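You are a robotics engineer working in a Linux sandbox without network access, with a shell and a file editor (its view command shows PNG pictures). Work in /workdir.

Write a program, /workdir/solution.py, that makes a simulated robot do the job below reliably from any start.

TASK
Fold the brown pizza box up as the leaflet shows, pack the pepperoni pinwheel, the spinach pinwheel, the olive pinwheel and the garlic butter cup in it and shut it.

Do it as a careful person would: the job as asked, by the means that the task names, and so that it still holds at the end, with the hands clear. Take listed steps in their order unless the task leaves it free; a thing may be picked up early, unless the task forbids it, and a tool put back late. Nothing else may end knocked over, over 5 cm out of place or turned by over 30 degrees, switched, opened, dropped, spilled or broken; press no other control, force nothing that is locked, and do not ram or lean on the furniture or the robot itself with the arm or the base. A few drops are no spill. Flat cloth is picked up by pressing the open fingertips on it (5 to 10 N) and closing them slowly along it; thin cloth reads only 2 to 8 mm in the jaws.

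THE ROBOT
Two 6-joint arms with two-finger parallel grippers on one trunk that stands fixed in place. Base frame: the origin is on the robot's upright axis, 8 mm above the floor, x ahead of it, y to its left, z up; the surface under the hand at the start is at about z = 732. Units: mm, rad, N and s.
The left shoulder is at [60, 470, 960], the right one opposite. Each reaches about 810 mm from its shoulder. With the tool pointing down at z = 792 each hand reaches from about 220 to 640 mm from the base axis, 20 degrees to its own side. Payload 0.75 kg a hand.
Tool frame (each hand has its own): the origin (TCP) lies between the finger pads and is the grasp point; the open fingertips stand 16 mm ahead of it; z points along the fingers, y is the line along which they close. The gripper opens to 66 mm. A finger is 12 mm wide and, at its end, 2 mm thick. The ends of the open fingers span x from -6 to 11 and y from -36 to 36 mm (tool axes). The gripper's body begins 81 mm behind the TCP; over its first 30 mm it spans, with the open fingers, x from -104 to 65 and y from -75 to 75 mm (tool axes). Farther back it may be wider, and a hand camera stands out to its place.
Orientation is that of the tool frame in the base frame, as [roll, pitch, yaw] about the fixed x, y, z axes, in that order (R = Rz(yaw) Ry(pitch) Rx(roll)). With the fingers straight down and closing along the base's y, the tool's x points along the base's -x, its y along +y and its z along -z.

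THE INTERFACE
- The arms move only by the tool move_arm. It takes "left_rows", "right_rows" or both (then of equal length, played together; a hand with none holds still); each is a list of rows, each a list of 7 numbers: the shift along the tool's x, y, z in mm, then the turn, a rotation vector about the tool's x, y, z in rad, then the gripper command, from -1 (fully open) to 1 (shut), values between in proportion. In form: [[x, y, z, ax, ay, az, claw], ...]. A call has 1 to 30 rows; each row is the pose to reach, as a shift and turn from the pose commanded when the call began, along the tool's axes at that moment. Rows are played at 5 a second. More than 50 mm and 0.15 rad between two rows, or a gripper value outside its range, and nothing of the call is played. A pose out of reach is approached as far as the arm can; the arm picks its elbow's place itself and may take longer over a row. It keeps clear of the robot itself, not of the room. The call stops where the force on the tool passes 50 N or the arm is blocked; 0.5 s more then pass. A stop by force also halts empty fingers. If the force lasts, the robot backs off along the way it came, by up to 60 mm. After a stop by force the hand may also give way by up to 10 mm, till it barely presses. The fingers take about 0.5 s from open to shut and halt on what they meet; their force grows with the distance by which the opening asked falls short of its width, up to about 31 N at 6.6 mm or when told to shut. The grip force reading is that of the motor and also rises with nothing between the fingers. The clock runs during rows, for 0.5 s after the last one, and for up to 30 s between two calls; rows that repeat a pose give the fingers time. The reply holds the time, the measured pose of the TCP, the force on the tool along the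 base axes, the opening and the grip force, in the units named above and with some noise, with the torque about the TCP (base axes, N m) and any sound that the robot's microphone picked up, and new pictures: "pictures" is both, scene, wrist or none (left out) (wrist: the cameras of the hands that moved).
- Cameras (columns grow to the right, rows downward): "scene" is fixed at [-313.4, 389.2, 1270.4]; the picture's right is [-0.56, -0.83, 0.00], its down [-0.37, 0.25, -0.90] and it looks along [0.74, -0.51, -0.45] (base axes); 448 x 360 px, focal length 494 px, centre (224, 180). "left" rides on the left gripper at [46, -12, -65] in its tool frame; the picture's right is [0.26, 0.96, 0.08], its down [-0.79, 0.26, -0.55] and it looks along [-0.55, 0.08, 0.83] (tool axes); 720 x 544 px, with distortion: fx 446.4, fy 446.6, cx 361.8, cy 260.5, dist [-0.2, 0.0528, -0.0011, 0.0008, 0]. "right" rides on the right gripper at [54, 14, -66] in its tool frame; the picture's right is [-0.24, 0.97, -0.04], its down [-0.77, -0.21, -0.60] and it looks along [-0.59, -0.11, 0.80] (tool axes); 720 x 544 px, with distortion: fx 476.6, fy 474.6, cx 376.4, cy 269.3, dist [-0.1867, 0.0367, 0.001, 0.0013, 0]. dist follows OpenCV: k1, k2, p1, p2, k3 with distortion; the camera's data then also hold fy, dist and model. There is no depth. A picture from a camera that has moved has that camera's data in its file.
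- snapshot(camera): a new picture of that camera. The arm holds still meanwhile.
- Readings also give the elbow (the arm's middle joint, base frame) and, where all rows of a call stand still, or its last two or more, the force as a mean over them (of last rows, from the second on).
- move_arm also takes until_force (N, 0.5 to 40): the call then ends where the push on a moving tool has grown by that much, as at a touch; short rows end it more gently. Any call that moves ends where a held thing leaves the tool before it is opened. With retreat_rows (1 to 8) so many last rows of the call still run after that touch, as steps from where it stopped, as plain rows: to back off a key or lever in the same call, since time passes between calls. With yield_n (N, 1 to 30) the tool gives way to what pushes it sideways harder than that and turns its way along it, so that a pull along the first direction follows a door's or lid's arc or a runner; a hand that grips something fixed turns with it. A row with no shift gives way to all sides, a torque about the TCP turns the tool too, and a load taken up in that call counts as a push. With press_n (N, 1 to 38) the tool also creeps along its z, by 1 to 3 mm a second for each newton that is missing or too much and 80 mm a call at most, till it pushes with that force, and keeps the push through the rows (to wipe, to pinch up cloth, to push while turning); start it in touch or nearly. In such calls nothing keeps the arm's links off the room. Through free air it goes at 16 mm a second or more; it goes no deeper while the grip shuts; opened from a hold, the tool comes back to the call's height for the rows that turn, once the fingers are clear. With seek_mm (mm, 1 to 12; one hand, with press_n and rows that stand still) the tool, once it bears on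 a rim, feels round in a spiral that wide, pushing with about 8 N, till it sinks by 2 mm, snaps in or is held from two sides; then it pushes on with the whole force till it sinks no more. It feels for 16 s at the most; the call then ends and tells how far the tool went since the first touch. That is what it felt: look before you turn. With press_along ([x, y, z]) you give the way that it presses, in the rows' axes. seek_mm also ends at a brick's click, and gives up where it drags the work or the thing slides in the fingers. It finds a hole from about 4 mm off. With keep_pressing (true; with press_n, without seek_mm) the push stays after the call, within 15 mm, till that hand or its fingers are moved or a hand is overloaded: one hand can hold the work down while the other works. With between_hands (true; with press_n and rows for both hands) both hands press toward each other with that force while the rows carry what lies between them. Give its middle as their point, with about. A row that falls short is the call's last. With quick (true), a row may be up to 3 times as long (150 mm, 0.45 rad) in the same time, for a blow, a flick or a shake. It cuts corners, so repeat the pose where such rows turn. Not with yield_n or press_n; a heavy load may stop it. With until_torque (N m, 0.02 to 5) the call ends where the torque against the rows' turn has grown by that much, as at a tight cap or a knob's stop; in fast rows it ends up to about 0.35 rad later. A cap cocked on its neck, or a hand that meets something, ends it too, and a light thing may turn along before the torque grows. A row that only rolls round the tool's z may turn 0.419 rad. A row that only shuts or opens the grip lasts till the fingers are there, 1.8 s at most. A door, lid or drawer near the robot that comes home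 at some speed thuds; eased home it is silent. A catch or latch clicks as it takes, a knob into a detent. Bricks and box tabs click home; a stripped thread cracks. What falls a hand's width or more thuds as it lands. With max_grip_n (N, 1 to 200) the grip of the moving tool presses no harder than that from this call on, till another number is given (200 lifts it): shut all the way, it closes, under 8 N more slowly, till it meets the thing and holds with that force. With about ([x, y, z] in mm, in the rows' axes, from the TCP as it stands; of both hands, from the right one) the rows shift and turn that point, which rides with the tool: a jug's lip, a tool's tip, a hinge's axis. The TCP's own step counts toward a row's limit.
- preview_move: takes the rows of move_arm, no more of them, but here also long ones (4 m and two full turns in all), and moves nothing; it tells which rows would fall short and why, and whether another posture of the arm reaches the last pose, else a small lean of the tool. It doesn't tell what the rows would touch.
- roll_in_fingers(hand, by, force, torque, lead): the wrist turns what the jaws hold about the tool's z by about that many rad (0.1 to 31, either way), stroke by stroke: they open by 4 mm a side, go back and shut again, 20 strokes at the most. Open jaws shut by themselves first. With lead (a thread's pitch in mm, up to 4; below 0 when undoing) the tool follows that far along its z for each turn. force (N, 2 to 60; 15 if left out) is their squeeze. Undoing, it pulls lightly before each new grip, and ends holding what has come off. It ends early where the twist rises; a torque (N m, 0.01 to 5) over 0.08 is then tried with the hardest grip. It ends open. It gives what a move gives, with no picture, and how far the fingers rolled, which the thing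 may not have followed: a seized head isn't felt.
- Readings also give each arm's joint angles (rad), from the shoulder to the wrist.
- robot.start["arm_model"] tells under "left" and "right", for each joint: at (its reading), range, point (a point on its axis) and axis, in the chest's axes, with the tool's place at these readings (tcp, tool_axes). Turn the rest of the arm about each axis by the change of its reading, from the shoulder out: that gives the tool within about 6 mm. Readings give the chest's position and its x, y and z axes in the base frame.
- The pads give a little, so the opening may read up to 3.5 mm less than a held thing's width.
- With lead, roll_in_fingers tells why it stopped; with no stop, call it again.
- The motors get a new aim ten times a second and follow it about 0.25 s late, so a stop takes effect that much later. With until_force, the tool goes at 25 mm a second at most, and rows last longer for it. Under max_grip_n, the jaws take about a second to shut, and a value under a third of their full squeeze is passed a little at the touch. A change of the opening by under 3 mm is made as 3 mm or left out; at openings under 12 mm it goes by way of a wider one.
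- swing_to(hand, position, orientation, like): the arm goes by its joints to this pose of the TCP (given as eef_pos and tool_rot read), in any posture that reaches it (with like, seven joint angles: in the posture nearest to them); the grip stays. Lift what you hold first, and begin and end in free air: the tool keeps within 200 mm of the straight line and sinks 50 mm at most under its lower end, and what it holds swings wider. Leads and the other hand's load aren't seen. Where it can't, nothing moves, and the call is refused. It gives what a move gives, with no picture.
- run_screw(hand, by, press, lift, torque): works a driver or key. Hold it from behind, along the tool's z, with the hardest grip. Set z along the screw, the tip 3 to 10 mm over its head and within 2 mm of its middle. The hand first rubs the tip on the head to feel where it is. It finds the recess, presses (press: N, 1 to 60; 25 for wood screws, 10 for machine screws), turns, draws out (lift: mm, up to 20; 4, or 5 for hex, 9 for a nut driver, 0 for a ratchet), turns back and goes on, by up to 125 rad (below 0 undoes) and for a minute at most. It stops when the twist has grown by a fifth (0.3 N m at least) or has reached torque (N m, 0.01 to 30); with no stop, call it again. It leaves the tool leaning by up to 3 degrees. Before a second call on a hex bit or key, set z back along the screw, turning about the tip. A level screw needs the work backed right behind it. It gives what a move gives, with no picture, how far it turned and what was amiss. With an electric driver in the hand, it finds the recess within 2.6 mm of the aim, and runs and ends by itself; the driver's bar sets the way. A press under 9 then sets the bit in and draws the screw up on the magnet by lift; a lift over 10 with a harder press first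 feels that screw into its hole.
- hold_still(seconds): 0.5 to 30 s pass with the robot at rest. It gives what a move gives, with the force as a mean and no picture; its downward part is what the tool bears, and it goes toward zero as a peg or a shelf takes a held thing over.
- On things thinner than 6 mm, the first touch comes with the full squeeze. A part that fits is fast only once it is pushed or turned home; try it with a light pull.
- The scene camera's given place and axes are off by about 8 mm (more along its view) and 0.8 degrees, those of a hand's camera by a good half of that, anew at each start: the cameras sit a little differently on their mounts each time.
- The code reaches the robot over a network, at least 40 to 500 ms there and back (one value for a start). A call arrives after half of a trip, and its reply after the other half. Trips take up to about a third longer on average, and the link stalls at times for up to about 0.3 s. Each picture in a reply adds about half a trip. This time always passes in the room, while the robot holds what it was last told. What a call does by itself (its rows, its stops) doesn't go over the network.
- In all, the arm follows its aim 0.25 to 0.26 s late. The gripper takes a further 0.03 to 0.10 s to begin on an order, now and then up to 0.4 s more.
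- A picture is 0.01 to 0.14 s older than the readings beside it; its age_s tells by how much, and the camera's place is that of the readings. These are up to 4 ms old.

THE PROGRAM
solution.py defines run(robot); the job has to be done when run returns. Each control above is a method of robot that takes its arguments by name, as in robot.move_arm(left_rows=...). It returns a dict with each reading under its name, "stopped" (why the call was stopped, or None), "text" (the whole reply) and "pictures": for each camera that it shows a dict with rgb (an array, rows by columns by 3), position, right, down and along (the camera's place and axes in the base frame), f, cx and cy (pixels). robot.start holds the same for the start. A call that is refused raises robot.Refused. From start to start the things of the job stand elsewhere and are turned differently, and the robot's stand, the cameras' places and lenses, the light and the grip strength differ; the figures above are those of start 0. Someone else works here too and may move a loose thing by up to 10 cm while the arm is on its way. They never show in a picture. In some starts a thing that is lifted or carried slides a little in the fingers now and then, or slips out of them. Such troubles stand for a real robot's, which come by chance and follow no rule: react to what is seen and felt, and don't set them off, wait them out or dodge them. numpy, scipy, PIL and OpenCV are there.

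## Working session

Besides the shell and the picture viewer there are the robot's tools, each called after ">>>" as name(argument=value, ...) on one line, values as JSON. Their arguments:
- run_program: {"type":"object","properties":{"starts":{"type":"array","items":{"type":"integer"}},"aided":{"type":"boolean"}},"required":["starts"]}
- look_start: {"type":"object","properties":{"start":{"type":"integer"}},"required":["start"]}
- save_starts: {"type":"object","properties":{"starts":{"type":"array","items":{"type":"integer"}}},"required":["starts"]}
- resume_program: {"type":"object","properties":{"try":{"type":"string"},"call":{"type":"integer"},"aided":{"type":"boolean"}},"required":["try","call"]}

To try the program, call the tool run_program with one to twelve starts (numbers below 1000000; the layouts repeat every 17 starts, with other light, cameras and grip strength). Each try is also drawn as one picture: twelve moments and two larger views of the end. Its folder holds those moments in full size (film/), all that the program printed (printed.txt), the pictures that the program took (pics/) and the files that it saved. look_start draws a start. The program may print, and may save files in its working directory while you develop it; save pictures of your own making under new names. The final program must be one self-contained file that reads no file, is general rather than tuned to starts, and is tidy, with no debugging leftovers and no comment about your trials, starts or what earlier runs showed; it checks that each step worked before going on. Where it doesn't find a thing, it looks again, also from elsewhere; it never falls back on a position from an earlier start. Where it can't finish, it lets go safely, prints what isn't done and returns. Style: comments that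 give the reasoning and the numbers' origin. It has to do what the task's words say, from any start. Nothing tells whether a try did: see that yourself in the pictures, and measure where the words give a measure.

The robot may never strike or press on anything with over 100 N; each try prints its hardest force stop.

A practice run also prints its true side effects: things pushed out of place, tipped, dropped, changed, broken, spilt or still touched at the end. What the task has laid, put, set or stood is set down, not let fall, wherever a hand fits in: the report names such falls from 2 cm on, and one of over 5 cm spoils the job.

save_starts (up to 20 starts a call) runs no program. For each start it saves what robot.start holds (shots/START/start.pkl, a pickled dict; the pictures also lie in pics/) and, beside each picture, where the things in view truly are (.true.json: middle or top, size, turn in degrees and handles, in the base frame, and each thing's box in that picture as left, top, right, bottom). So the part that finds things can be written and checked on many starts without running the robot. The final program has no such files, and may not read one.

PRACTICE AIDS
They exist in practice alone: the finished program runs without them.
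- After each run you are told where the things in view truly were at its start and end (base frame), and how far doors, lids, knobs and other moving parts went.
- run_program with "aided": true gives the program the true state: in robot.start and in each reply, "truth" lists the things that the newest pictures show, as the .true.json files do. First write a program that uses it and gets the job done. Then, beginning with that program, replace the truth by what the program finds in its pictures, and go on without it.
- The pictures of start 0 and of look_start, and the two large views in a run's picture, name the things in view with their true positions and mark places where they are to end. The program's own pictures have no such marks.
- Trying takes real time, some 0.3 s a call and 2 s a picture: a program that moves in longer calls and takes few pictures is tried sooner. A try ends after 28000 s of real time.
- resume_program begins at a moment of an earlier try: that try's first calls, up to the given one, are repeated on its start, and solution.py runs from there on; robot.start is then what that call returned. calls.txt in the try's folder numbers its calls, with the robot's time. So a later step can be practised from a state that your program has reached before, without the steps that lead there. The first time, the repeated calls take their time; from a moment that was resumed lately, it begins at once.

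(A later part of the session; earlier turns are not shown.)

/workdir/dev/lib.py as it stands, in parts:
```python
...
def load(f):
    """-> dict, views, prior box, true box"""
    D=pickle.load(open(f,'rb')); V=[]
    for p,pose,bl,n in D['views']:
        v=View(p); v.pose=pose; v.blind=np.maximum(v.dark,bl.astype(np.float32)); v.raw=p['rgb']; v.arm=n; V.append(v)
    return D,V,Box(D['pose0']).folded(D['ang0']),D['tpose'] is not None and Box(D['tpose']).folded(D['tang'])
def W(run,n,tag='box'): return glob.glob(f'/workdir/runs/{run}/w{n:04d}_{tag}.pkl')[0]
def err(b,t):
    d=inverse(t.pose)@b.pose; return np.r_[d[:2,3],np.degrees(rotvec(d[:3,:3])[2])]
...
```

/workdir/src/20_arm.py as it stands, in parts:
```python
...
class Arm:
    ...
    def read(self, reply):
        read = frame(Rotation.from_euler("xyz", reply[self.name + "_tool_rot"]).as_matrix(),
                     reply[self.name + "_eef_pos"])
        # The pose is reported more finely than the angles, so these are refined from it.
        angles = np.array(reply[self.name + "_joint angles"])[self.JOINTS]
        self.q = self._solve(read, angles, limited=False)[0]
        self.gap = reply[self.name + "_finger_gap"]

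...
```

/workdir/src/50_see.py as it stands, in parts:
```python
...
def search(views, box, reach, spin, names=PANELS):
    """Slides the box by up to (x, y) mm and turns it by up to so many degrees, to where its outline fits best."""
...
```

```bash
cd /workdir && ./lg 059_start123 'STEP bears' 'DONE bears' 190 | grep -v "move_box\|slide\|hold:" | awk '!/bend:114[45]/ || ++n%4==0'; echo; ./lg 059_start130 'STEP shut' 'TROUBLE' 230 | head -14
```

```text
STEP bears call 246
[255 620s] P bend:1140 r[49 -58 14] d[0.6 -1.1 0.6] F[-6 -7 2] g32/0.0 | fS=79
[259 626s] P bend:1144 r[49 -57 14] d[0.7 -0.2 0.5] F[-3 -4 2] g32/0.0
[262 632s] P bend:1148 r[34 -116 75] d[0.7 0.6 1.3] F[-1 -1 -4] g32/0.1
[263 632s] L FAIL fold_ear:1187<fold_ears:1199 | fBE=74
[265] L look:975 n297 0.94 e[-0.1 -2.2 -0.1] fFE:90/82 fBE:72/74
[269 661s] P bend:1140 r[-54 -56 16] d[-1 0 -0] F[-5 -6 2] g31/0.0 | nBE=155
[271 664s] P bend:1144 r[-54 -55 15] d[-1.3 0.7 -0.5] F[-6 -5 2] g31/0.1
[275 669s] P bend:1144 r[-54 -55 15] d[-1.3 0.7 -0.5] F[-6 -6 2] g31/0.1
[276 673s] P bend:1148 r[-36 -116 75] d[-0.2 -0.2 1.2] F[-2 -1 -3] g31/0.0 | nS=79 nBE=92
[277] L fold_ear:1187 n50 0.99 e[0.2 -0.1 0.2] fFE:90/82 nBE:90/92
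[279 676s] DONE bears

STEP shut call 657
[659 1668s] P shut:1375 l[0 104 38] d[0.2 0.4 -0.3] F[-4 3 4] g66/0.0 | 397 73 732 yaw 1 front=89 top=89 inner=90 flap=70 fS=89 fBE=89 nS=89 nFE=90 nBE=89 nW=80
[660 1674s] P shut:1377 r[0 -360 139] d[0.4 -0.3 1.2] F[2 -2 2] g66/0.0 | lid=3 fW=86
[662 1686s] P shut:1385 r[18 -77 71] d[18.3 -5.7 19.8] F[-7 -21 19] g66/0.0 | 411 83 732 yaw 2 front=90 back=91 lid=40 fBE=100 nFE=91 nBE=100 nW=79
[663 1691s] P shut:1389 l[-2 76 85] d[-1.8 -3.9 2.5] F[-4 4 3] g66/0.0 r[0 -67 52] d[0.1 4.1 1] F[-4 -2 3] g66/0.1 | 400 165 732 yaw 0 front=89 back=58 lid=20 fBE=89 nBE=89
[664 1696s] P shut:1390 r[-4 -67 42] d[-3.7 1.9 -2.8] F[-7 -8 2] g66/0.0 l[-1 83 61] d[-0.8 -3 1.5] F[2 -1 3] g66/0.0 | 400 166 732 yaw 0 back=62 lid=21 nFE=90
[665 1699s] P shut:1392 l[-1 103 39] d[-0.8 -0.9 0.4] F[-4 3 2] g66/0.1 r[-4 -69 39] d[-4.1 -0.2 -5.7] F[-4 -4 2] g66/0.0
[666 1702s] P shut:1395 r[-8 -72 22] d[-7.6 -4.3 -19.2] F[-0 -1 3] g66/0.1 | 400 171 732 yaw 0 back=64 lid=22
[668 1722s] P shut:1397 r[0 -77 70] d[0.1 0.7 -0.6] F[6 8 -3] g66/0.1 | 400 173 732 yaw 1 back=62
[669 1728s] P shut:1398 l[-46 256 180] d[-1.3 -1.7 -0] F[0 -0 -4] g66/0.1 r[-50 -402 180] d[1 0.3 0] F[6 3 -0] g66/0.1 | flap=69
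[674 1758s] L FAIL shut:1400<attempt:1634 | back=42 lid=17
[678 1770s] L FAIL shut:1400<attempt:1634
[682 1788s] L FAIL shut:1400<attempt:1634
```

```bash
cd /workdir && for d in runs/05[89]*; do echo "$d $(grep 'DONE bears' $d/printed.txt | sed 's/.*yaw//') ; max $(./lg ${d#runs/} 'STEP bears' 'DONE bears' 300 | grep -o '[fn]BE=[0-9]*' | sort -t= -k2 -n | awk -F= '{m[$1]=$2}END{for(k in m)printf k"="m[k]" "}') ; $(grep 'DONE open' $d/printed.txt | grep -o '\(back\|flap\|[fn]W\).[0-9]*' | tr '\n' ' ')"; done
```

```text
runs/058_start120  -1  fS=77 fFE=79 fBE=89 nS=78 nFE=81 nBE=92 ; max fBE=150 nBE=156  ; back=39 flap=71 fW=89 nW=87 
runs/058_start121  -1  fS=76 fFE=82 fBE=91 nS=77 nFE=82 nBE=92 ; max fBE=154 nBE=156  ; back=38 flap=71 fW=90 nW=86 
runs/058_start122  -2  fS=77 fFE=81 fBE=91 nS=78 nFE=80 nBE=92 ; max fBE=154 nBE=155  ; back?39 flap=74 fW=91 nW=90 
runs/058_start126  -1  fS=78 fFE=80 fBE=87 nS=78 nFE=82 nBE=94 ; max fBE=147 nBE=158  ; back=39 flap=70 fW=90 nW=84 
runs/058_start131  -0  fS=77 fFE=80 fBE=87 nS=79 nFE=81 nBE=92 ; max fBE=148 nBE=156  ; back=39 flap=70 fW=86 nW=86 
runs/058_start132  -1  fS=76 fFE=81 fBE=91 nS=78 nFE=83 nBE=92 ; max fBE=154 nBE=154  ; back=38 flap=69 fW=89 nW=86 
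runs/059_start119  -1  fS=77 fFE=80 fBE=91 nS=78 nFE=81 nBE=90 ; max fBE=91 nBE=151  ; back=37 flap=69 fW=83 nW=85 
runs/059_start123  0  fS=79 fFE=82 fBE=74 nS=79 nFE=82 nBE=92 ; max fBE=74 nBE=156  ; 
runs/059_start125  -3  fS=78 fFE=86 fBE=94 nS=79 nFE=81 nBE=91 ; max fBE=94 nBE=154  ; 
runs/059_start127  -3  fS=77 fFE=80 fBE=91 nS=78 nFE=82 nBE=92 ; max fBE=91 nBE=155  ; back?38 flap=70 fW=88 nW=88 
runs/059_start128  ; max  ; 
runs/059_start129  -3  fS=77 fFE=81 fBE=91 nS=79 nFE=81 nBE=92 ; max fBE=153 nBE=155  ; back=38 flap=73 fW=87 nW=88 
runs/059_start130  -1  fS=78 fFE=50 fBE=89 nS=80 nFE=65 nBE=89 ; max fBE=89 nBE=150  ; back=39 flap=70 fW=86 nW=80 
runs/059_start134  -1  fS=78 fFE=83 fBE=83 nS=79 nFE=81 nBE=89 ; max fBE=141 nBE=151  ; back=37 flap=68 fW=83 nW=82 
runs/059_start135  ; max  ; 
```

```bash
cd /workdir && for s in 123 134 129; do grep -A30 'STEP bears' runs/059_start$s/printed.txt | grep "hold:1018\|bend\|fold_ear" | head -9 | sed 's/  */ /g' | cut -c1-170 | awk 'NR<4||NR>7'; grep SURVEY runs/059_start$s/printed.txt; echo; done; ./show 2 640 059_123:263 059_123:265:1
```

```text
[251] L hold:1018 n49 0.75 e[ -4.2 -21.7 0.5] fS:86/78 fFE:90/82 nS:87/80 nBE:-7/-13
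[255 620s] P bend:1140 r[ 49. -58. 14.] d[ 0.6 -1.1 0.6] F[-6. -7. 2.] g32/0.0 | 391 -14 745 yaw 0 fS=79 fFE=82 fBE?-6 nS=80 nFE=82 nBE=-13
[256 621s] P bend:1144 r[ 49. -58. 14.] d[ 1. -0.8 0.5] F[-6. -6. 1.] g32/0.0 | 391 -14 745 yaw 0 fS=79 fFE=82 fBE?-6 nS=80 nFE=82 nBE=-13
[261 628s] P bend:1144 r[ 49. -57. 14.] d[ 0.7 -0.2 0.5] F[-2. -4. 2.] g32/0.0 | 391 -14 745 yaw 0 fS=79 fFE=82 fBE?-6 nS=80 nFE=82 nBE=-13
[262 632s] P bend:1148 r[ 34. -116. 75.] d[0.7 0.6 1.3] F[-1. -1. -4.] g32/0.1 | 391 -14 745 yaw 0 fS=79 fFE=82 fBE?-6 nS=80 nFE=82 nBE=-13
SURVEY True [ 419.7 -137.1  745.3] [-1.4 -0.6  0.3] [ 37.9  10.2 -13.5 -79.5 -23.4   9.5] [-24.2  10.4  -8.5  37.   27.5  31.9]
SURVEY True [376.6 104.8 745.8] [ 2.2 -0.3  0.8] [ 38.    4.9  -9.1 -80.2 -24.    7.6] [-30.3  14.7 -14.1  41.2  32.2  22.4]

[498] L hold:1018 n46 0.72 e[ -2.4 -16.4 0.3] nS:85/80
[502 1182s] P bend:1140 r[ 54. -55. 19.] d[-0.6 0.2 1.9] F[-7. -7. 2.] g31/0.0 | 392 -4 734 yaw -1 fS=78 fFE=83 fBE=139 nS=80 nFE=81 nBE=-10
[503 1183s] P bend:1144 r[ 55. -55. 18.] d[-0.1 0.7 1.8] F[-5. -6. 2.] g31/0.0 | 392 -4 734 yaw -1 fS=78 fFE=83 fBE=140 nS=80 nFE=81 nBE=-10
[508 1189s] P bend:1144 r[ 55. -54. 18.] d[0.4 0.9 1.7] F[-4. -4. 1.] g31/0.1 | 392 -4 734 yaw -1 fS=78 fFE=83 fBE=141 nS=80 nFE=81 nBE=-10
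[509 1191s] P bend:1144 r[ 55. -54. 18.] d[0.4 0.9 1.7] F[-4. -5. 2.] g31/0.1 | 392 -4 734 yaw -1 fS=78 fFE=83 fBE=141 nS=80 nFE=81 nBE=-10
SURVEY True [ 344.4 -286.3  736.5] [-3.3  2.6  2.5] [ 18.    2.6  -7.7 -34.4  -9.9 -18. ] [ -0.7   3.5  -1.9   5.5  17.1 -44.9]
SURVEY True [378.7  89.7 737.5] [ 2.9 -0.1  2.8] [ 15.2   6.1 -15.  -34.7  -9.9 -22.6] [-13.3   6.6  -7.9   6.9  18.8 -58.2]

[263] L hold:1018 n52 0.74 e[ 1.3 -1. -0. ] fFE:90/81
[267 699s] P bend:1140 r[ 53. -57. 17.] d[ 1.3 -1.3 1.4] F[-6. -7. 0.] g33/0.0 | 396 -9 743 yaw -3 fS=78 fFE=81 fBE=153 nS=80 nFE=81 nBE=-10
[268 700s] P bend:1144 r[ 53. -56. 16.] d[ 0.8 -0.4 0.8] F[-6. -7. 2.] g33/0.0 | 396 -9 743 yaw -3 fS=78 fFE=81 fBE=153 nS=80 nFE=81 nBE=-10
[273 708s] P bend:1144 r[ 53. -56. 16.] d[ 0.8 -0.2 0.7] F[-4. -5. 2.] g33/0.0 | 396 -9 743 yaw -3 fS=78 fFE=81 fBE=153 nS=80 nFE=81 nBE=-10
[274 712s] P bend:1148 r[ 35. -115. 74.] d[0.2 0.7 0.6] F[-1. -1. -4.] g33/0.1 | 396 -9 743 yaw -3 fS=77 fFE=81 fBE=91 nS=80 nFE=81 nBE=-10
SURVEY True [ 384.9 -142.3  743.3] [0.9 4.4 0.3] [  7.7   8.5  -6.  -39.2  14.2  47.5] [ 16.3   6.7  -8.3  -9.  -23.4  13.9]
SURVEY True [377.3 102.4 744.6] [0.8 3.9 1.6] [  5.    5.9  -6.1 -39.6  14.2  42.9] [ 11.2   0.4  -6.1  -8.2 -25.1  12. ]
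```

View /workdir/v/sheet.png

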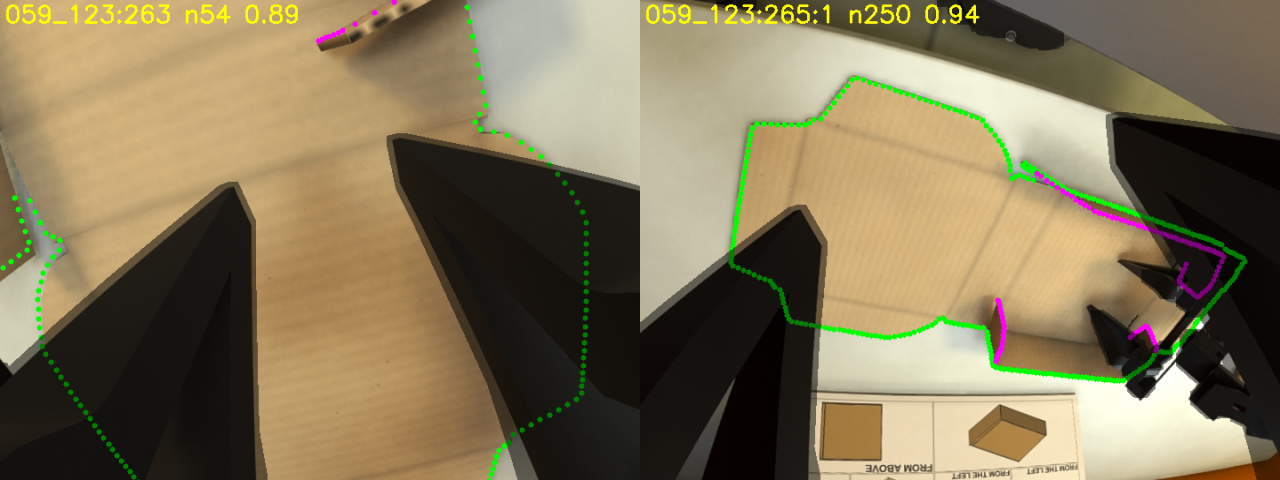

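```bash
cd /workdir && cat > dev/t_err.py <<'EOF'
"""python3 dev/t_err.py runglob : look errors by caller"""
import re,glob,sys,numpy as np,collections
E=collections.defaultdict(list); F=collections.Counter()
for f in glob.glob(f'/workdir/runs/{sys.argv[1]}/printed.txt'):
    for l in open(f):
        if l.startswith('STEP'): st=l.split()[1]
        m=re.match(r'\[(\d+)\] L (\S+) n(\d+) (\S+) e\[(.*?)\]',l)
        if m: e=np.array(m[5].split(),float); E[m[2]].append((np.hypot(*e[:2]),f[-15:-12]+':'+m[1]+st,m[3],m[4]))
        m=re.search(r'L FAIL (\S+?)<',l)
        if m: F[m[1]]+=1
for k,v in sorted(E.items()):
    v.sort(reverse=True); print(k,len(v),'fail',F[k],np.percentile([x[0] for x in v],[50,90]).round(1),*[f'{x[0]:.0f}@{x[1]}(n{x[2]},{x[3]})' for x in v[:5] if x[0]>4.5])
EOF
python3 dev/t_err.py '059*'; ./sm 059_start134 150 400 | grep -v "L FAIL" | cut -c1-200;  ./sm 059_start125 150 400 | grep -v "L FAIL" | cut -c1-200
```

```text
attempt:1638 20 fail 0 [1.8 2.1]
fold_ear:1187 26 fail 7 [0.9 1.9]
hold:1018 77 fail 2 [1.9 6.8] 27@130:259bears(n56,0.68) 22@123:251bears(n49,0.75) 17@134:498bears(n46,0.72) 9@119:472flap(n119,0.90) 8@119:430nwing(n130,0.93)
look:975 36 fail 5 [1.1 2.3]
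move_box:1057 252 fail 0 [1.8 2.9] 10@123:444back(n156,0.78) 10@123:529back(n157,0.78) 10@119:462flap(n159,0.80) 9@119:420nwing(n156,0.87) 9@127:460nwing(n124,0.85)
move_box:1062 234 fail 18 [1.8 2.7] 9@119:467flap(n162,0.77) 9@119:425nwing(n165,0.79) 5@134:93centre(n100,0.82)
pack:1585 5 fail 0 [2.  2.7]
prise_up:1083 59 fail 5 [2.5 4.1] 9@119:515open(n49,1.00) 6@134:1274open(n53,1.00) 6@134:1370open(n49,1.00) 6@134:1218open(n49,0.98) 5@119:391fwing(n57,1.00)
raise_back:1311 11 fail 9 [1.3 1.9]
raise_front:1215 7 fail 0 [1.9 5.2] 6@119:304front(n143,0.80) 5@125:747front(n84,0.89)
raise_panel:1167 63 fail 5 [2.4 3.6]
shut:1400 6 fail 6 [1.7 2.2]
== runs/059_start134 [1498 3413s] DONE pack | 393 82 734 yaw 5  front=89 top=88 inner=91 back=37 lid=8 flap=68 fS?89 fFE?90 fBE?85 fW=83 nS=89 nFE?90 nBE=89 nW=82
STEP centre call 86
TROUBLE 229 the box does not slide to where both hands reach it [('centre_blank', 1601), ('move_box', 1063)]
STEP bears call 493
STEP nwing call 691
TROUBLE 799 the box does not slide to where both hands reach it [('<lambda>', 1624), ('fold_wing', 1344), ('move_box', 1063)]
STEP flap call 845
TROUBLE 953 the box does not slide to where both hands reach it [('fold_flap', 1349), ('move_box', 1063)]
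TROUBLE 1074 the box does not slide to where both hands reach it [('fold_flap', 1349), ('move_box', 1063)]
STEP open call 1156
TROUBLE 1252 the finger keeps slipping off the lid [('open_lid', 1356), ('raise_back', 1297)]
TROUBLE 1287 stopped in row 10 (left hand): the force on the tool passed its limit at 50 N  [('open_lid', 1356), ('raise_back', 1296), ('prise_up', 10
STEP shut call 1498
TROUBLE 1521 the lid does not stay shut [('shut', 1402)]
TROUBLE 1554 the lid does not stay shut [('shut', 1402)]
CRASH Traceback (most recent call last):
<run_path>.Failed: the lid does not stay shut
== runs/059_start125 [1139 2626s] DONE nwing | 376 158 751 yaw 5  front=89 top=89 inner?90 flap=1 fS=89 fFE?90 fBE=93 fW=86 nS=89 nFE?90 nBE=91 nW=88
STEP centre call 83
TROUBLE 258 the box does not slide to where both hands reach it [('centre_blank', 1601), ('move_box', 1063)]
STEP nside call 406
STEP fears call 543
TROUBLE 651 the box does not slide to where both hands reach it [('<lambda>', 1618), ('fold_ears', 1194), ('move_box', 1063)]
STEP nwing call 921
TROUBLE 1029 the box does not slide to where both hands reach it [('<lambda>', 1624), ('fold_wing', 1344), ('move_box', 1063)]
STEP flap call 1139
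TROUBLE 1247 the box does not slide to where both hands reach it [('fold_flap', 1349), ('move_box', 1063)]
TROUBLE 1368 the box does not slide to where both hands reach it [('fold_flap', 1349), ('move_box', 1063)]
CRASH Traceback (most recent call last):
<run_path>.Failed: the box does not slide to where both hands reach it
```

```bash
cd /workdir && ./lg 059_start125 'STEP centre' 'TROUBLE' 200 | grep "slide" | head -16; echo; ./lg 059_start125 'STEP flap' 'TROUBLE' 200 | grep "slide" | head -8; echo;  ./lg 059_start134 'STEP nwing' 'TROUBLE' 200 | grep "slide" | head -8
```

```text
[89 196s] P slide:1035 l[15 150 2] d[-1.9 -0.3 -2] F[0 2 11] g66/0.1 r[35 -262 0] d[-1.3 -2.1 -3] F[3 -1 5] g66/0.1 | 312 -145 750 yaw -4
[90 202s] P slide:1036 l[36 289 -0] d[-3 1.5 -4.5] F[3 -5 -0] g66/0.0 r[67 -124 -0] d[-2.3 -1.9 -3.3] F[-5 -5 8] g66/0.1 | 316 -123 751 yaw -3
[106 243s] P slide:1035 l[16 149 2] d[0.3 -1.1 -1.8] F[-0 4 12] g66/0.6 r[27 -262 1] d[-2.3 -1.5 -2.6] F[2 1 5] g66/0.0
[107 248s] P slide:1036 l[39 289 -0] d[-3.4 2.1 -4.4] F[3 -6 -0] g66/0.1 r[60 -124 -0] d[-3.1 -1.4 -3.3] F[-5 -5 6] g66/0.0 | 319 -102 751 yaw -2
[122 288s] P slide:1035 l[13 151 2] d[-1.6 0.8 -2] F[-3 3 12] g66/0.0 r[21 -261 0] d[-1.7 -1.2 -2.8] F[2 1 6] g66/0.0
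[123 293s] P slide:1036 l[43 289 -0] d[-2 3 -4.4] F[2 -5 -2] g66/0.2 r[55 -126 0] d[-2.4 -1.6 -3.2] F[-5 -5 5] g66/0.0 | 323 -79 751 yaw -1
[138 333s] P slide:1035 l[11 151 2] d[-2.3 0.6 -1.8] F[-3 5 12] g66/0.1 r[14 -261 0] d[-1.9 -1.4 -2.9] F[3 0 6] g66/0.0
[139 338s] P slide:1036 l[47 287 -0] d[-2.2 2.7 -4.5] F[2 -4 -3] g66/0.1 r[51 -128 -0] d[-1.1 -2.6 -3.5] F[-4 -6 7] g66/0.0 | 327 -55 751 yaw -0
[154 380s] P slide:1035 l[9 150 2] d[-2 0.1 -1.9] F[-1 3 9] g66/0.0 r[6 -262 0] d[-1.4 -2.2 -2.9] F[1 -0 5] g66/0.1
[155 386s] P slide:1036 l[49 287 -1] d[-2.7 3.9 -4.7] F[4 -4 -2] g66/0.1 r[44 -128 -0] d[-2.1 -1.7 -3.2] F[-4 -8 9] g66/0.0 | 331 -36 751 yaw -0
[170 427s] P slide:1035 l[7 150 2] d[-1.7 -0.4 -2.1] F[0 0 10] g66/0.0 r[3 -261 0] d[-1.1 -0.9 -3.2] F[2 0 10] g66/0.0
[171 433s] P slide:1036 l[50 286 -1] d[-2.6 3.4 -4.8] F[4 -4 -2] g66/0.2 r[41 -130 0] d[-1.5 -2.3 -3.1] F[-4 -7 7] g66/0.0 | 334 -17 751 yaw 0
[185 473s] P slide:1035 l[4 150 2] d[-1.9 0.1 -2.1] F[-4 1 10] g66/0.1 r[-1 -261 0] d[-1.2 -1.3 -3] F[2 1 10] g66/0.0 | 334 -17 750 yaw 0
[186 478s] P slide:1036 l[48 272 -0] d[-1.8 5.8 -4.4] F[-1 -2 -2] g66/0.0 r[35 -146 0] d[-1 -2.3 -3.1] F[-4 -7 10] g66/0.0 | 338 3 751 yaw 1
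[200 519s] P slide:1035 l[2 149 2] d[-0.6 -0.6 -1.7] F[-2 -2 10] g66/0.2 r[-2 -262 0] d[-1.9 -1.9 -2.9] F[1 2 6] g66/0.0 | 338 3 750 yaw 1
[201 523s] P slide:1036 l[43 252 1] d[0 5.2 -2.7] F[-5 -0 1] g66/0.1 r[30 -165 0] d[-0.9 -1.7 -3.2] F[-4 -6 7] g66/0.0 | 342 18 751 yaw 0

[1144 2637s] P slide:1035 l[1 1 2] d[0.9 1.1 -1.8] F[1 -0 8] g66/0.0 r[-1 -261 1] d[-0.5 -0.8 -2.3] F[-0 1 11] g66/0.0 | inner=90
[1145 2640s] P slide:1036 l[20 13 2] d[-3.2 0.6 -1.9] F[-9 -1 9] g66/0.0 r[1 -250 1] d[1.1 -3.2 -2.4] F[-1 -9 11] g66/0.0
[1153 2653s] P slide:1035 l[-2 1 2] d[-1.8 0.5 -1.8] F[-3 1 10] g66/0.0 r[-1 -262 1] d[-0.7 -1.8 -2.2] F[1 1 12] g66/0.0
[1154 2656s] P slide:1036 l[18 11 2] d[-4.1 -0.8 -2.2] F[-9 -2 12] g66/0.1 r[1 -251 1] d[1.5 -3.9 -2.4] F[-3 -10 11] g66/0.1 | 377 158 750 yaw 5
[1162 2669s] P slide:1035 l[-1 -0 2] d[-0.7 -0.1 -1.8] F[-0 2 10] g66/0.1 r[0 -262 1] d[0.4 -2.5 -2.5] F[0 -1 13] g66/0.1
[1163 2672s] P slide:1036 l[19 12 2] d[-4 -0.2 -2.2] F[-11 0 12] g66/0.1 r[2 -250 1] d[1.8 -3.3 -2.4] F[-2 -9 11] g66/0.0
[1171 2685s] P slide:1035 l[-1 -1 2] d[-1.2 -0.7 -1.8] F[1 1 10] g66/0.0 r[-1 -261 1] d[-0.5 -1.4 -2.4] F[3 0 15] g66/0.1
[1172 2688s] P slide:1036 l[19 12 2] d[-3.2 0.2 -1.9] F[-8 -1 10] g66/0.2 r[1 -251 1] d[1.4 -3.8 -2.3] F[-3 -9 10] g66/0.3 | 377 159 750 yaw 5 nBE=90

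[696 1709s] P slide:1035 l[-0 0 2] d[-0.5 0.1 -1.7] F[-5 3 12] g65/0.0 r[-2 -262 -0] d[-1.8 -1.7 -3.5] F[1 -1 8] g66/0.1 | inner=90
[697 1714s] P slide:1036 l[-14 47 2] d[-3.7 -1.3 -1.8] F[4 -7 1] g66/0.0 r[51 -208 -0] d[1.2 -3.2 -3.5] F[-6 -6 8] g66/0.0 | 379 148 735 yaw 2
[705 1726s] P slide:1035 l[-2 -1 3] d[-1.7 -1 -1.6] F[-4 4 12] g66/0.0 r[-2 -260 -0] d[-2.3 -0.4 -3.5] F[-2 -3 10] g66/0.1 | 379 151 734 yaw 2
[706 1730s] P slide:1036 l[-8 22 2] d[-2.5 0.8 -1.7] F[4 -4 1] g66/0.0 r[31 -240 -0] d[0 -3.5 -3.3] F[-8 -6 9] g66/0.1 | 378 156 734 yaw 3
[714 1743s] P slide:1035 l[-2 -0 2] d[-2.2 -0.3 -1.9] F[-4 6 13] g65/0.1 r[-1 -260 -0] d[-1.5 -0.1 -3.5] F[1 0 8] g66/0.1
[715 1746s] P slide:1036 l[-6 18 2] d[-2.3 0.5 -1.9] F[4 -5 2] g66/0.3 r[26 -244 -0] d[0.1 -3 -3.3] F[-8 -6 10] g66/0.0 | 378 159 735 yaw 3
[723 1759s] P slide:1035 l[-2 -1 2] d[-2.3 -1.3 -1.8] F[-4 4 12] g66/0.0 r[-2 -260 -0] d[-2.2 -0.2 -3.4] F[1 -0 8] g66/0.1
[724 1762s] P slide:1036 l[-6 15 3] d[-2.6 1.2 -1.6] F[3 -5 2] g66/0.0 r[23 -247 -0] d[-0.7 -2.8 -3.5] F[-8 -6 9] g66/0.0 | 377 161 734 yaw 4
```

```bash
cd /workdir && ./show 4 440 059_130:259 059_119:462 059_127:460 059_119:515 059_134:1274; python3 - <<'EOF'
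exec(open('/workdir/dev/lib.py').read())
for r,n in (('130',259),('119',462),('127',460),('123',444)):
    D,V,b0,t=load(W('059_start'+r,n)); print(r,err(b0,t),{k:(round(b0.angles[k]),round(t.angles[k])) for k in t.angles if abs(b0.angles[k]-t.angles[k])>3})
EOF
```

```text
130 [0.  0.9 0. ] {'far front ear': (93, 81), 'near front ear': (91, 81)}
119 [ 3.6 -2.2  0.4] {'far wing': (73, 83), 'near back ear': (120, 89)}
127 [ 0.6 -2.3  0.3] {}
123 [ 0.7 -0.6  0. ] {}
```

View /workdir/v/sheet.png

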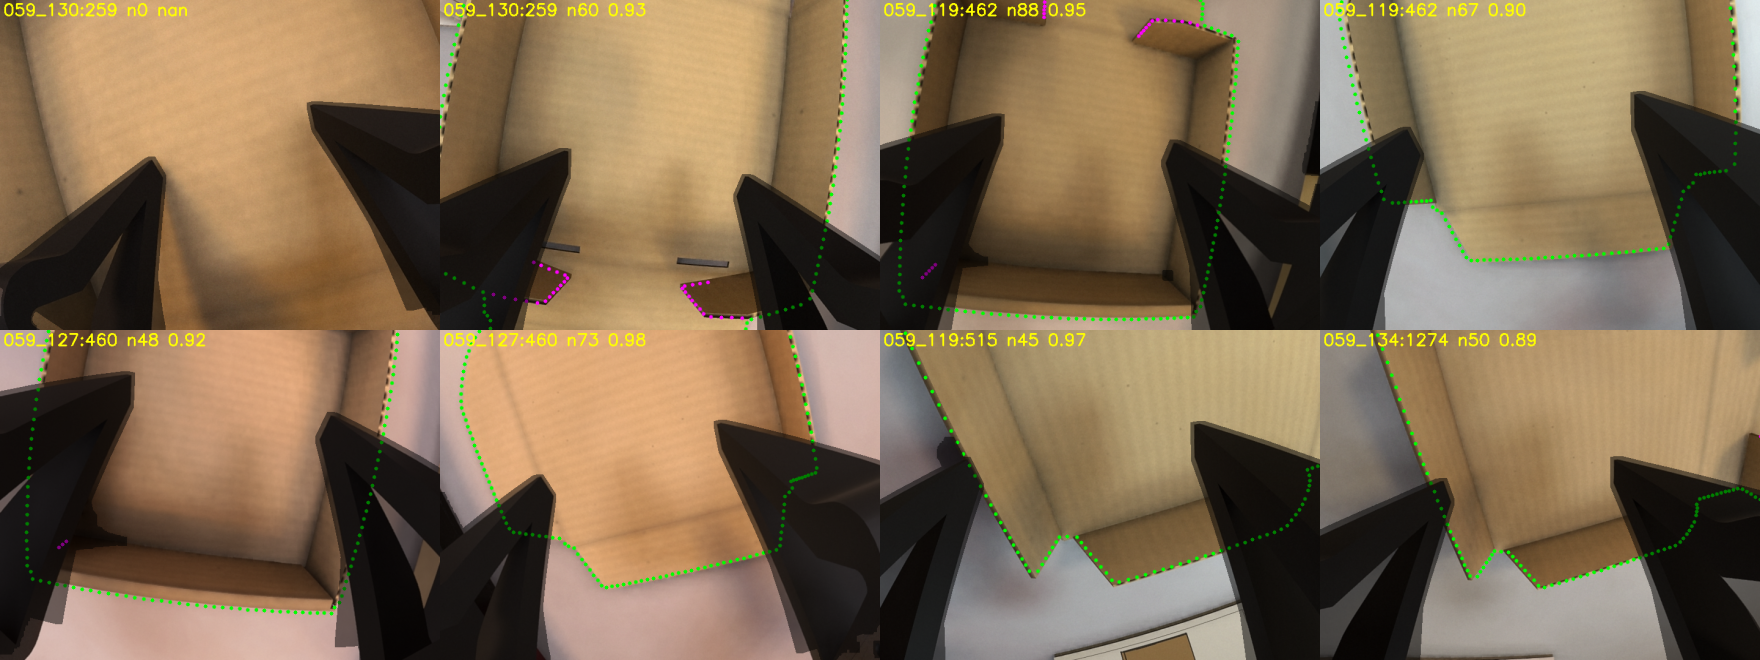

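```bash
cd /workdir; cat dev/exp.py | head -60; ls runs/053_start133 | grep -v "pkl"; grep -rl "def move_box" --include=*.py . | head; cat runs/055_start*/printed.txt | grep -i "^MU\|mu" | head -20
```

```text
def rollfail(j):
    """roll with the first locking spoilt"""
    play=j.play; n=[0]
    def p(*w,**k):
        f=inspect.stack(0)[1]
        if f.function=='lock_tabs' and n[0]==0:
            if 'locked' in f.frame.f_locals: n[0]=1
            elif 'force' in f.frame.f_locals and k: return
            else:
                for x in w:
                    if x.arm is j.right:
                        for s in x.steps: s[7:]=s[7:]*0+[0,0,6]
        play(*w,**k)
    j.play=p; j.surveys=[0]; j.attempt(j.roll_over,[]); j.play=play
calls.txt
film
film.png
pics
printed.txt
solution.py
./src/75_fold.py
./solution.py
./src_v1/70_job.py
./runs/036_start12/solution.py
./runs/059_start119/solution.py
./runs/059_start127/solution.py
./runs/058_start131/solution.py
./runs/040_start7/solution.py
./runs/053_start133/solution.py
./runs/059_start128/solution.py
```

```bash
cd /workdir && ./lg 059_start128 'STEP clear' 'DONE clear' 170 | grep "carry\|FOOD\|#" | grep -v "carry:1528" | cut -c1-150 | head -40; tail -3 runs/059_start128/calls.txt; tail -c 300 runs/059_start128/printed.txt; ls -la --time-style=full-iso runs/059_start128 | tail -4 | cut -c30-; ls -la --time-style=full-iso runs/059_start128/{film.png,after_begin.pkl} | cut -c30-; free -m
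```

```text
[31] FOOD 12v [372 94]oli[-0.7 -2.1] [472 133]spi[-1.2 -2.7] [546 135]gar[1.2 -1.4] [375 197]pep[-0.7 -4.1]
[35] FOOD 1v [376 200]pep[0.2 -1] [471 136]spi[-1.8 -0.4] [548 134]gar[2.5 -2.7]
[36 99s] P carry:1512 l[-6 360 3] d[0.2 0.3 0.3] F[3 -0 2] g66/0.0
[37 102s] P carry:1513 l[-7 360 1] d[-1 1 -1.8] F[1 -0 3] g45/7.6
[38 104s] P carry:1523 l[-7 361 33] d[-1.2 1.4 -1.3] F[-1 0 -4] g45/3.1
[39 107s] P carry:1523 l[163 574 34] d[-1.6 -1.5 0.3] F[-8 1 1] g45/2.7
[40 109s] P carry:1523 l[164 576 2] d[-0.5 -0.1 0.3] F[1 -1 2] g45/3.6
[44] FOOD 1v [571 395]pep[-0.4 -1.4]
[47] FOOD 1v [546 135]gar[0.8 -2]
[48 124s] P carry:1512 l[171 315 3] d[-1.7 0.9 0.4] F[-2 2 2] g66/0.1
[49 127s] P carry:1513 l[170 315 -0] d[-2 1.3 -2.4] F[-6 5 2] g49/2.5
[50 129s] P carry:1523 l[172 314 34] d[-0.7 0.4 -0.4] F[-1 0 -4] g49/2.9
[51 131s] P carry:1523 l[86 565 33] d[0.3 -0.8 0.1] F[6 -2 -3] g49/3.7
[52 133s] P carry:1523 l[84 567 1] d[-1.9 0.8 -0] F[1 -0 3] g49/3.0
[56] FOOD 1v [572 394]pep[0 -1.6] [490 395]gar[1.4 -1.9]
[59] FOOD 1v [472 135]spi[-1.2 -1.1]
[60 148s] P carry:1512 l[96 305 4] d[-1.6 -0.7 2] F[2 -2 1] g66/0.1
[61 151s] P carry:1513 l[94 307 1] d[-4 1 -1.8] F[1 -1 2] g49/1.7
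[62 153s] P carry:1523 l[96 306 34] d[-1.6 -0.1 0] F[-1 1 -3] g49/1.2
[63 156s] P carry:1523 l[7 555 32] d[1.3 -1.8 -0.9] F[6 -1 -3] g49/1.6
[64 157s] P carry:1523 l[4 557 2] d[-1 -0.2 0.8] F[1 -1 2] g49/1.6
[68] FOOD 1v [413 394]spi[0.2 -1.2] [491 395]gar[1.9 -1.8]
[71] FOOD 1v [372 96]oli[-0.8 -0.3]
[72 173s] P carry:1512 l[1 255 3] d[-1.3 -0.1 0.3] F[-0 1 2] g66/0.1
[73 176s] P carry:1513 l[2 255 1] d[-1 -0.4 -1.1] F[1 0 3] g47/2.4
[74 178s] P carry:1523 l[2 256 34] d[-0.6 0.4 -0.5] F[0 1 -4] g47/1.9
[75 181s] P carry:1523 l[154 658 34] d[-0.7 -0.3 0.6] F[-9 -1 0] g47/2.3
[76 183s] P carry:1523 l[153 658 2] d[-0.9 0.3 0.2] F[-1 -0 2] g47/2.3
[80] FOOD 1v [570 478]oli[-0.2 -1.7]
140 357.1 s move_arm
141 361.7 s move_arm
142 362.5 s snapshot
[1. 0. 3.] g66/0.0 | 372 102 737 yaw 0  
[139] L hold:1018 n57 0.99 e[ 0.3  0.3 -0.2]
[140 357s] P hold:1019 r[-25. -11.   3.] d[-0.2  0.6 -1.2] F[-1. -1. 23.] g66/0.0 | 372 102 737 yaw -0  
[141 362s] P prise_up:1082 l[108.  45.  76.] d[-1.2 -0.2  2.6] F[ 3. -1.  3.] g66/0.1 | 372 102 737 yaw -0  
40867 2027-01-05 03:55:48.806747236 +0000 w0093_box.pkl
40867 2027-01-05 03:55:53.162747444 +0000 w0097_box.pkl
40715 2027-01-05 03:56:11.220564041 +0000 w0102_box.pkl
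40729 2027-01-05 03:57:32.168941073 +0000 w0139_box.pkl
128 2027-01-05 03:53:57.271039701 +0000 runs/059_start128/after_begin.pkl
739 1970-01-01 00:00:00.000000000 +0000 runs/059_start128/film.png
               total        used        free      shared  buff/cache   available
Mem:            3984         360        3496          13         363        3624
Swap:              0           0           0
```

```bash
cd /workdir && dmesg 2>/dev/null | tail -3; cat /sys/fs/cgroup/memory.events 2>/dev/null | tr '\n' ' '; echo; python3 - <<'EOF'
import re,glob
for f in sorted(glob.glob('/workdir/runs/04[67]*/printed.txt')+glob.glob('/workdir/runs/05[3789]*/printed.txt')):
    o=[];prev=66
    for l in open(f):
        m=re.search(r'P carry:\d+ ([lr]).* g(\d+)/([\d.]+)',l)
        if l.startswith('STEP pack'): o.append('|')
        if m:
            if prev>=60 and int(m[2])<60: o.append(f'{m[1] if m[1]=="r" else ""}{m[2]}/{m[3]}')
            prev=int(m[2])
    if o: print(f[14:26],*o)
EOF
sed -n '/    def slide\|    def fence\|    def move_box/,/    def crease/p' runs/053_start133/solution.py | head -70
```

```text
046_start102 49/4.1 52/0.9 52/4.5 50/2.2
046_start109 50/3.9 51/1.9 50/4.0 46/2.4
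046_start116 49/3.6 r49/2.5 49/2.9 48/4.0 r48/4.2 49/4.0
047_start102 49/3.5 52/1.6 52/2.5 50/1.7
047_start107 47/3.9 48/4.6 46/1.2 r47/4.7 48/4.4 | 47/1.7 48/3.5 45/3.5 48/1.5
047_start116 49/3.4 r48/4.0 49/2.9 49/3.3 r49/3.2 50/1.5
053_start120 47/2.7 46/3.2 46/2.1
053_start121 46/1.3 47/3.4 49/2.3 49/1.6
053_start122 51/3.0 51/2.7 52/2.7
053_start123 51/1.4 51/2.4 50/3.1 50/3.5
053_start126 49/3.1 50/1.7 50/2.9 45/2.5
053_start131 49/3.1 48/3.9 48/4.1 r48/3.3 49/2.8
053_start132 49/2.3 49/2.0
053_start133 49/2.3 r49/2.0 48/2.7 49/1.2 r48/3.5 49/1.7 | 48/2.5 49/2.5 48/2.9 49/3.3
058_start120 47/2.7 46/2.9 46/3.6 r48/1.2 47/2.6 47/3.0 | 47/2.4 46/2.9 46/3.3 48/1.8
058_start121 0/22.9 45/1.5 48/2.7 49/2.9 48/4.3 | 48/3.8 45/3.2 49/2.0 48/3.2
058_start122 52/1.4 51/1.9 52/2.1 52/4.2 | 51/2.3 51/4.7 52/3.5 52/2.7
058_start126 50/2.5 50/2.2 50/2.8 46/2.5 | 51/1.9 49/2.2 50/1.6 46/1.0
058_start131 49/2.9 48/4.6 48/3.6 r48/2.6 49/3.4 | 49/2.8 49/4.7 46/4.0 49/1.9
058_start132 49/2.1 49/3.1 49/0.8 49/2.1 | 49/1.8 49/1.9 49/2.2 49/2.8 48/2.8
059_start119 49/2.9 52/2.0 51/2.1 52/3.7 50/2.4 | 51/3.6 50/3.4 52/4.4 50/3.1
059_start123 50/3.7 50/3.5 50/3.1 50/2.5
059_start125 48/1.6 48/1.6 48/4.0 47/4.1
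059_start127 46/4.0 47/1.3 48/0.7 51/4.0 | 0/5.2 46/3.2 47/1.3 47/2.9 52/2.8
059_start128 45/7.6 49/2.5 49/1.7 47/2.4
059_start129 49/2.2 49/2.1 0/4.6 49/2.1 54/2.0 | 49/2.5 49/2.4 48/3.1 53/2.7
059_start130 47/4.1 46/3.7 50/3.7 48/3.1 | 48/3.5 47/1.3 49/4.2 0/0.0 48/3.0
059_start134 48/1.8 45/1.3 46/2.8 46/2.2 | 45/4.0 44/4.5 49/2.3 46/2.9
059_start135 51/2.2 45/2.9 46/1.6 45/1.8
    def slide(self, arms, move, spin):
        begin = self.box.pose
        down = {self.left: -5 * Z * (self.box.angles["front"] < 45), self.right: -5 * Z}
        beside = {arm: begin @ self.end_contact(arm) for arm in arms}
        self.play(*(self.over(arm, beside[arm]).line(shift(12 * Z) @ beside[arm])
                    .line(begin @ self.end_contact(arm, 10), 30).stay(2, push=down[arm]) for arm in arms))
        rows = int((norm(move) + 6 * abs(spin)) / 8) + 2
        path = [frame(turn(Z, spin * part) @ begin[:3, :3], begin[:3, 3] + move * part)
                for part in np.linspace(0, 1, rows)]
        ways = []
        for arm in arms:
            contact = self.end_contact(arm, 0)
            drag = 4 * unit(((path[-1] - begin) @ contact)[:3, 3])
            way = Way(arm).through([begin @ self.end_contact(arm, gap) for gap in (7, 4, 2, 0)])
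            grip = down[arm] - 5 * arm.side * begin[:3, 1]
            ways.append(way.stay(3, push=grip).stay(1, push=grip + drag).through([pose @ contact for pose in path]))
        self.play(*ways)
        self.box.pose = path[-1]
        self.play(*(Way(arm).line(path[-1] @ self.end_contact(arm), 30, push=down[arm] / 3).by(80 * Z, push=0 * Z)
                    for arm in arms))

    def move_box(self, x, y, yaw):
        """Slides the box to a place between the fingertips of both hands."""
        for _ in range(10):
            begin = self.box.pose
            move, spin = vec(x, y, begin[2, 3]) - begin[:3, 3], yaw - np.degrees(rotvec(begin[:3, :3])[2])
            if abs(move[0]) < 10 and abs(move[1]) < 15 and abs(spin) < 3:
                return
            arms = self.arms
            if not self.left.reaches(shift(-15 * Y) @ begin @ self.end_contact(self.left, 0)):
                arms, move, spin = [self.right], 70 * begin[:3, 1], 0
            self.play(*(self.over(arm, begin @ self.end_contact(arm)) for arm in arms))
            self.look(arms)
            if norm(self.box.pose[:3, 3] - begin[:3, 3]) < 8:
                self.slide(arms, move, spin)
                self.look(arms, reach=32)
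        raise Failed("the box does not slide to where both hands reach it")

    def crease(self, name, along):
```

```bash
cd /workdir && ls -d runs/030* runs/022*; grep -h -i "grip\|step" runs/030*/printed.txt | cut -c1-260 | head -24; grep -n "max_grip" runs/030*/solution.py | cut -c1-240 | head -6
```

```text
runs/022_start7
runs/030_start14
runs/030_start7
STEP calibrate call 2
STEP clear_table call 31
[38 87s] grip 48.8 2.1 | 431 -347 746 yaw 1  
    print('STEP',st,'call',j.spy.n+BASE); getattr(j,st)()
STEP calibrate call 2
STEP clear_table call 31
[39 89s] grip 44.6 5.6 | 450 -235 743 yaw -4  
[46 105s] grip 49.5 1.3 | 450 -235 743 yaw -4  
, in grip_gently
    self.play(Way(arm).stay(1, opening=opening).stay(1), max_grip_n=2)
runs/030_start14/solution.py:596:            self.play(Way(arm).stay(1, opening=opening).stay(1), max_grip_n=2)
runs/030_start14/solution.py:832:            self.play(Way(arm).line(at(out, up, opening), 25, opening, push), max_grip_n=200)
runs/030_start7/solution.py:596:            self.play(Way(arm).stay(1, opening=opening).stay(1), max_grip_n=2)
runs/030_start7/solution.py:832:            self.play(Way(arm).line(at(out, up, opening), 25, opening, push), max_grip_n=200)
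```

```bash
cd /workdir && ./lg 059_start134 'STEP open' 'DONE open' 200 | grep "walk_under\|prise_up:1083\|TROUBLE\|raise_back" | cut -c1-190 | awk 'NR<12||NR>27&&NR<34'; echo ...; ./lg 059_start134 'STEP shut' 'TROUBLE' 220 | head -9; ./lg 059_start134 'STEP fwing' 'DONE fwing' 150 | grep "bend:1140\|bend:1148\|raise_panel:1167\|bend:1144" | awk '!/bend:114[45]/ || ++n%6==0'
```

```text
[1218] L prise_up:1083 n49 0.98 e[5 -2.3 0.3] fBE:101/82 nBE:101/88
[1219 2698s] P walk_under:1104 r[10 -308 0] d[-3 -1.2 -3.6] F[-4 -4 8] g66/0.0 | flap=63
[1220 2702s] P walk_under:1107 r[8 -296 7] d[-4.3 4 -0.7] F[-2 -9 -4] g66/0.0 l[-4 1 2] d[0.6 0.5 -2] F[-2 8 21] g66/0.0 | lid=6 flap=74
[1221 2709s] P walk_under:1108 r[1 -285 18] d[-1.3 13.2 6] F[5 2 -5] g66/0.1 | 392 87 734 yaw 2 back=4 lid=8 flap=68
[1222 2711s] P walk_under:1110 r[1 -299 31] d[-0.9 -0.3 -0.2] F[4 2 -4] g66/0.0 l[-4 0 2] d[1 -0 -1.9] F[-0 0 26] g66/0.1 | lid=7
[1224 2714s] L FAIL prise_up:1083<raise_back:1296
[1229 2731s] P walk_under:1104 r[10 -308 0] d[-2.4 -0.6 -3.4] F[-3 -2 9] g66/0.0 | lid=4
[1230 2735s] P walk_under:1107 r[9 -299 6] d[-3.6 1 -1.5] F[-2 -15 -4] g66/0.2 l[1 -3 2] d[1.2 0.1 -2] F[-4 11 21] g66/0.5 | lid=5 flap=74
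[1231 2742s] P walk_under:1108 r[1 -286 17] d[-0.6 12.2 5.6] F[6 2 -4] g66/0.2 | 393 89 734 yaw 3 back=3 lid=8 flap=70
[1232 2744s] P walk_under:1110 r[2 -298 32] d[-0.3 0.5 -0.1] F[6 4 -4] g66/0.1 l[2 -2 2] d[1.8 0.4 -2.1] F[0 1 21] g66/0.2 | back=5 lid=7 flap=68
[1234 2746s] L FAIL prise_up:1083<raise_back:1296
[1285 2923s] P walk_under:1104 r[12 -307 0] d[-1.2 -0.3 -3.4] F[-2 -3 8] g66/0.0 | lid=4 flap=69
[1286 2927s] P walk_under:1107 r[11 -303 5] d[-1.8 -2.9 -2.5] F[4 -16 -3] g66/0.2 l[-0 -6 2] d[0 -0.3 -2] F[-3 11 23] g66/0.0 | lid=5 flap=75
[1287 2930s] P walk_under:1108 r[14 -300 6] d[12.1 -2.2 -5.3] F[6 3 2] g66/0.1 | 395 100 734 yaw 7 lid=6
TROUBLE 1287 stopped in row 10 (left hand): the force on the tool passed its limit at 50 N (the readings are from after the stop); the commanded pose is now the measured one [('attempt', 163
[1370] L prise_up:1083 n49 1.00 e[4.6 -3.1 0.3] fBE:92/82 nBE:99/88
[1371 3107s] P walk_under:1104 r[10 -308 0] d[-2.3 -1.4 -3.6] F[-2 -2 6] g66/0.1
...
STEP shut call 1498
[1500 3422s] P shut:1375 l[0 104 38] d[0.1 0.6 -0.3] F[-3 4 3] g66/0.1 | 393 82 734 yaw 5 front=89 top=88 inner=91 back=36 flap=68 fS=89 fBE=85 nS=89 nBE=89 nW=82
[1501 3429s] P shut:1377 r[0 -355 144] d[0.3 0.1 -0.1] F[2 0 3] g66/0.1 | lid=8 fW=83
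[1503 3441s] P shut:1385 r[14 -79 72] d[14.1 -7.3 21.2] F[-11 -26 22] g65/0.1 | 403 89 734 yaw 6 front=90 back=91 lid=40 fBE=102 nBE=103 nW=80
[1504 3446s] P shut:1389 l[-1 76 85] d[-0.7 -3.6 2.2] F[-4 4 2] g66/0.1 r[14 -71 71] d[13.9 0 20.7] F[-2 -12 15] g66/0.1 | 404 97 734 yaw 5 front=89 fBE=108 nBE=108 nW=79
[1505 3451s] P shut:1390 r[13 -65 75] d[12.8 4 30] F[-7 -16 20] g66/0.0 l[-2 82 61] d[-1.5 -3.5 1.4] F[1 -1 4] g66/0.0 | 403 106 734 yaw 5 nBE=109
[1506 3453s] P shut:1392 l[4 101 49] d[4.5 -2.3 10.6] F[-9 8 19] g66/0.0 r[13 -66 75] d[13.2 3.7 30] F[-6 -15 22] g66/0.1 | front=91 top=89 inner=90 fBE=107 nBE=108
[1507 3456s] P shut:1395 r[14 -67 78] d[13.8 1.5 37.7] F[-10 -25 35] g66/0.1 | fBE=110 nBE=111
[1509 3477s] P shut:1397 r[4 -81 72] d[4.4 -2.9 1.1] F[8 6 -2] g66/0.1 | 404 106 734 yaw 5 front=90 back=90 lid=36 fBE=90 nBE=91 nW=78
[655] L raise_panel:1167 n55 1.00 e[2 -1.4 0.3] fW:3/0 nBE:100/89
[664] L raise_panel:1167 n55 1.00 e[2.2 -1.5 0.3] fW:2/0 nBE:100/89
[673] L raise_panel:1167 n41 1.00 e[1.8 -1.3 0.3] fW:21/19 nBE:100/89
[674 1678s] P bend:1140 r[29 -297 26] d[1.2 1 2.2] F[7 3 3] g66/0.0 | 380 124 735 yaw -4 fW=134
[680 1686s] P bend:1144 r[26 -297 24] d[-2.2 0.7 0.6] F[6 1 3] g66/0.1
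[686 1694s] P bend:1148 r[73 -299 73] d[1.6 -0.9 -0.2] F[-0 -1 -4] g66/0.0 | fW=84
[689] L raise_panel:1167 n131 1.00 e[-0.9 -1.9 0.4] fW:84/84 nBE:100/89
```

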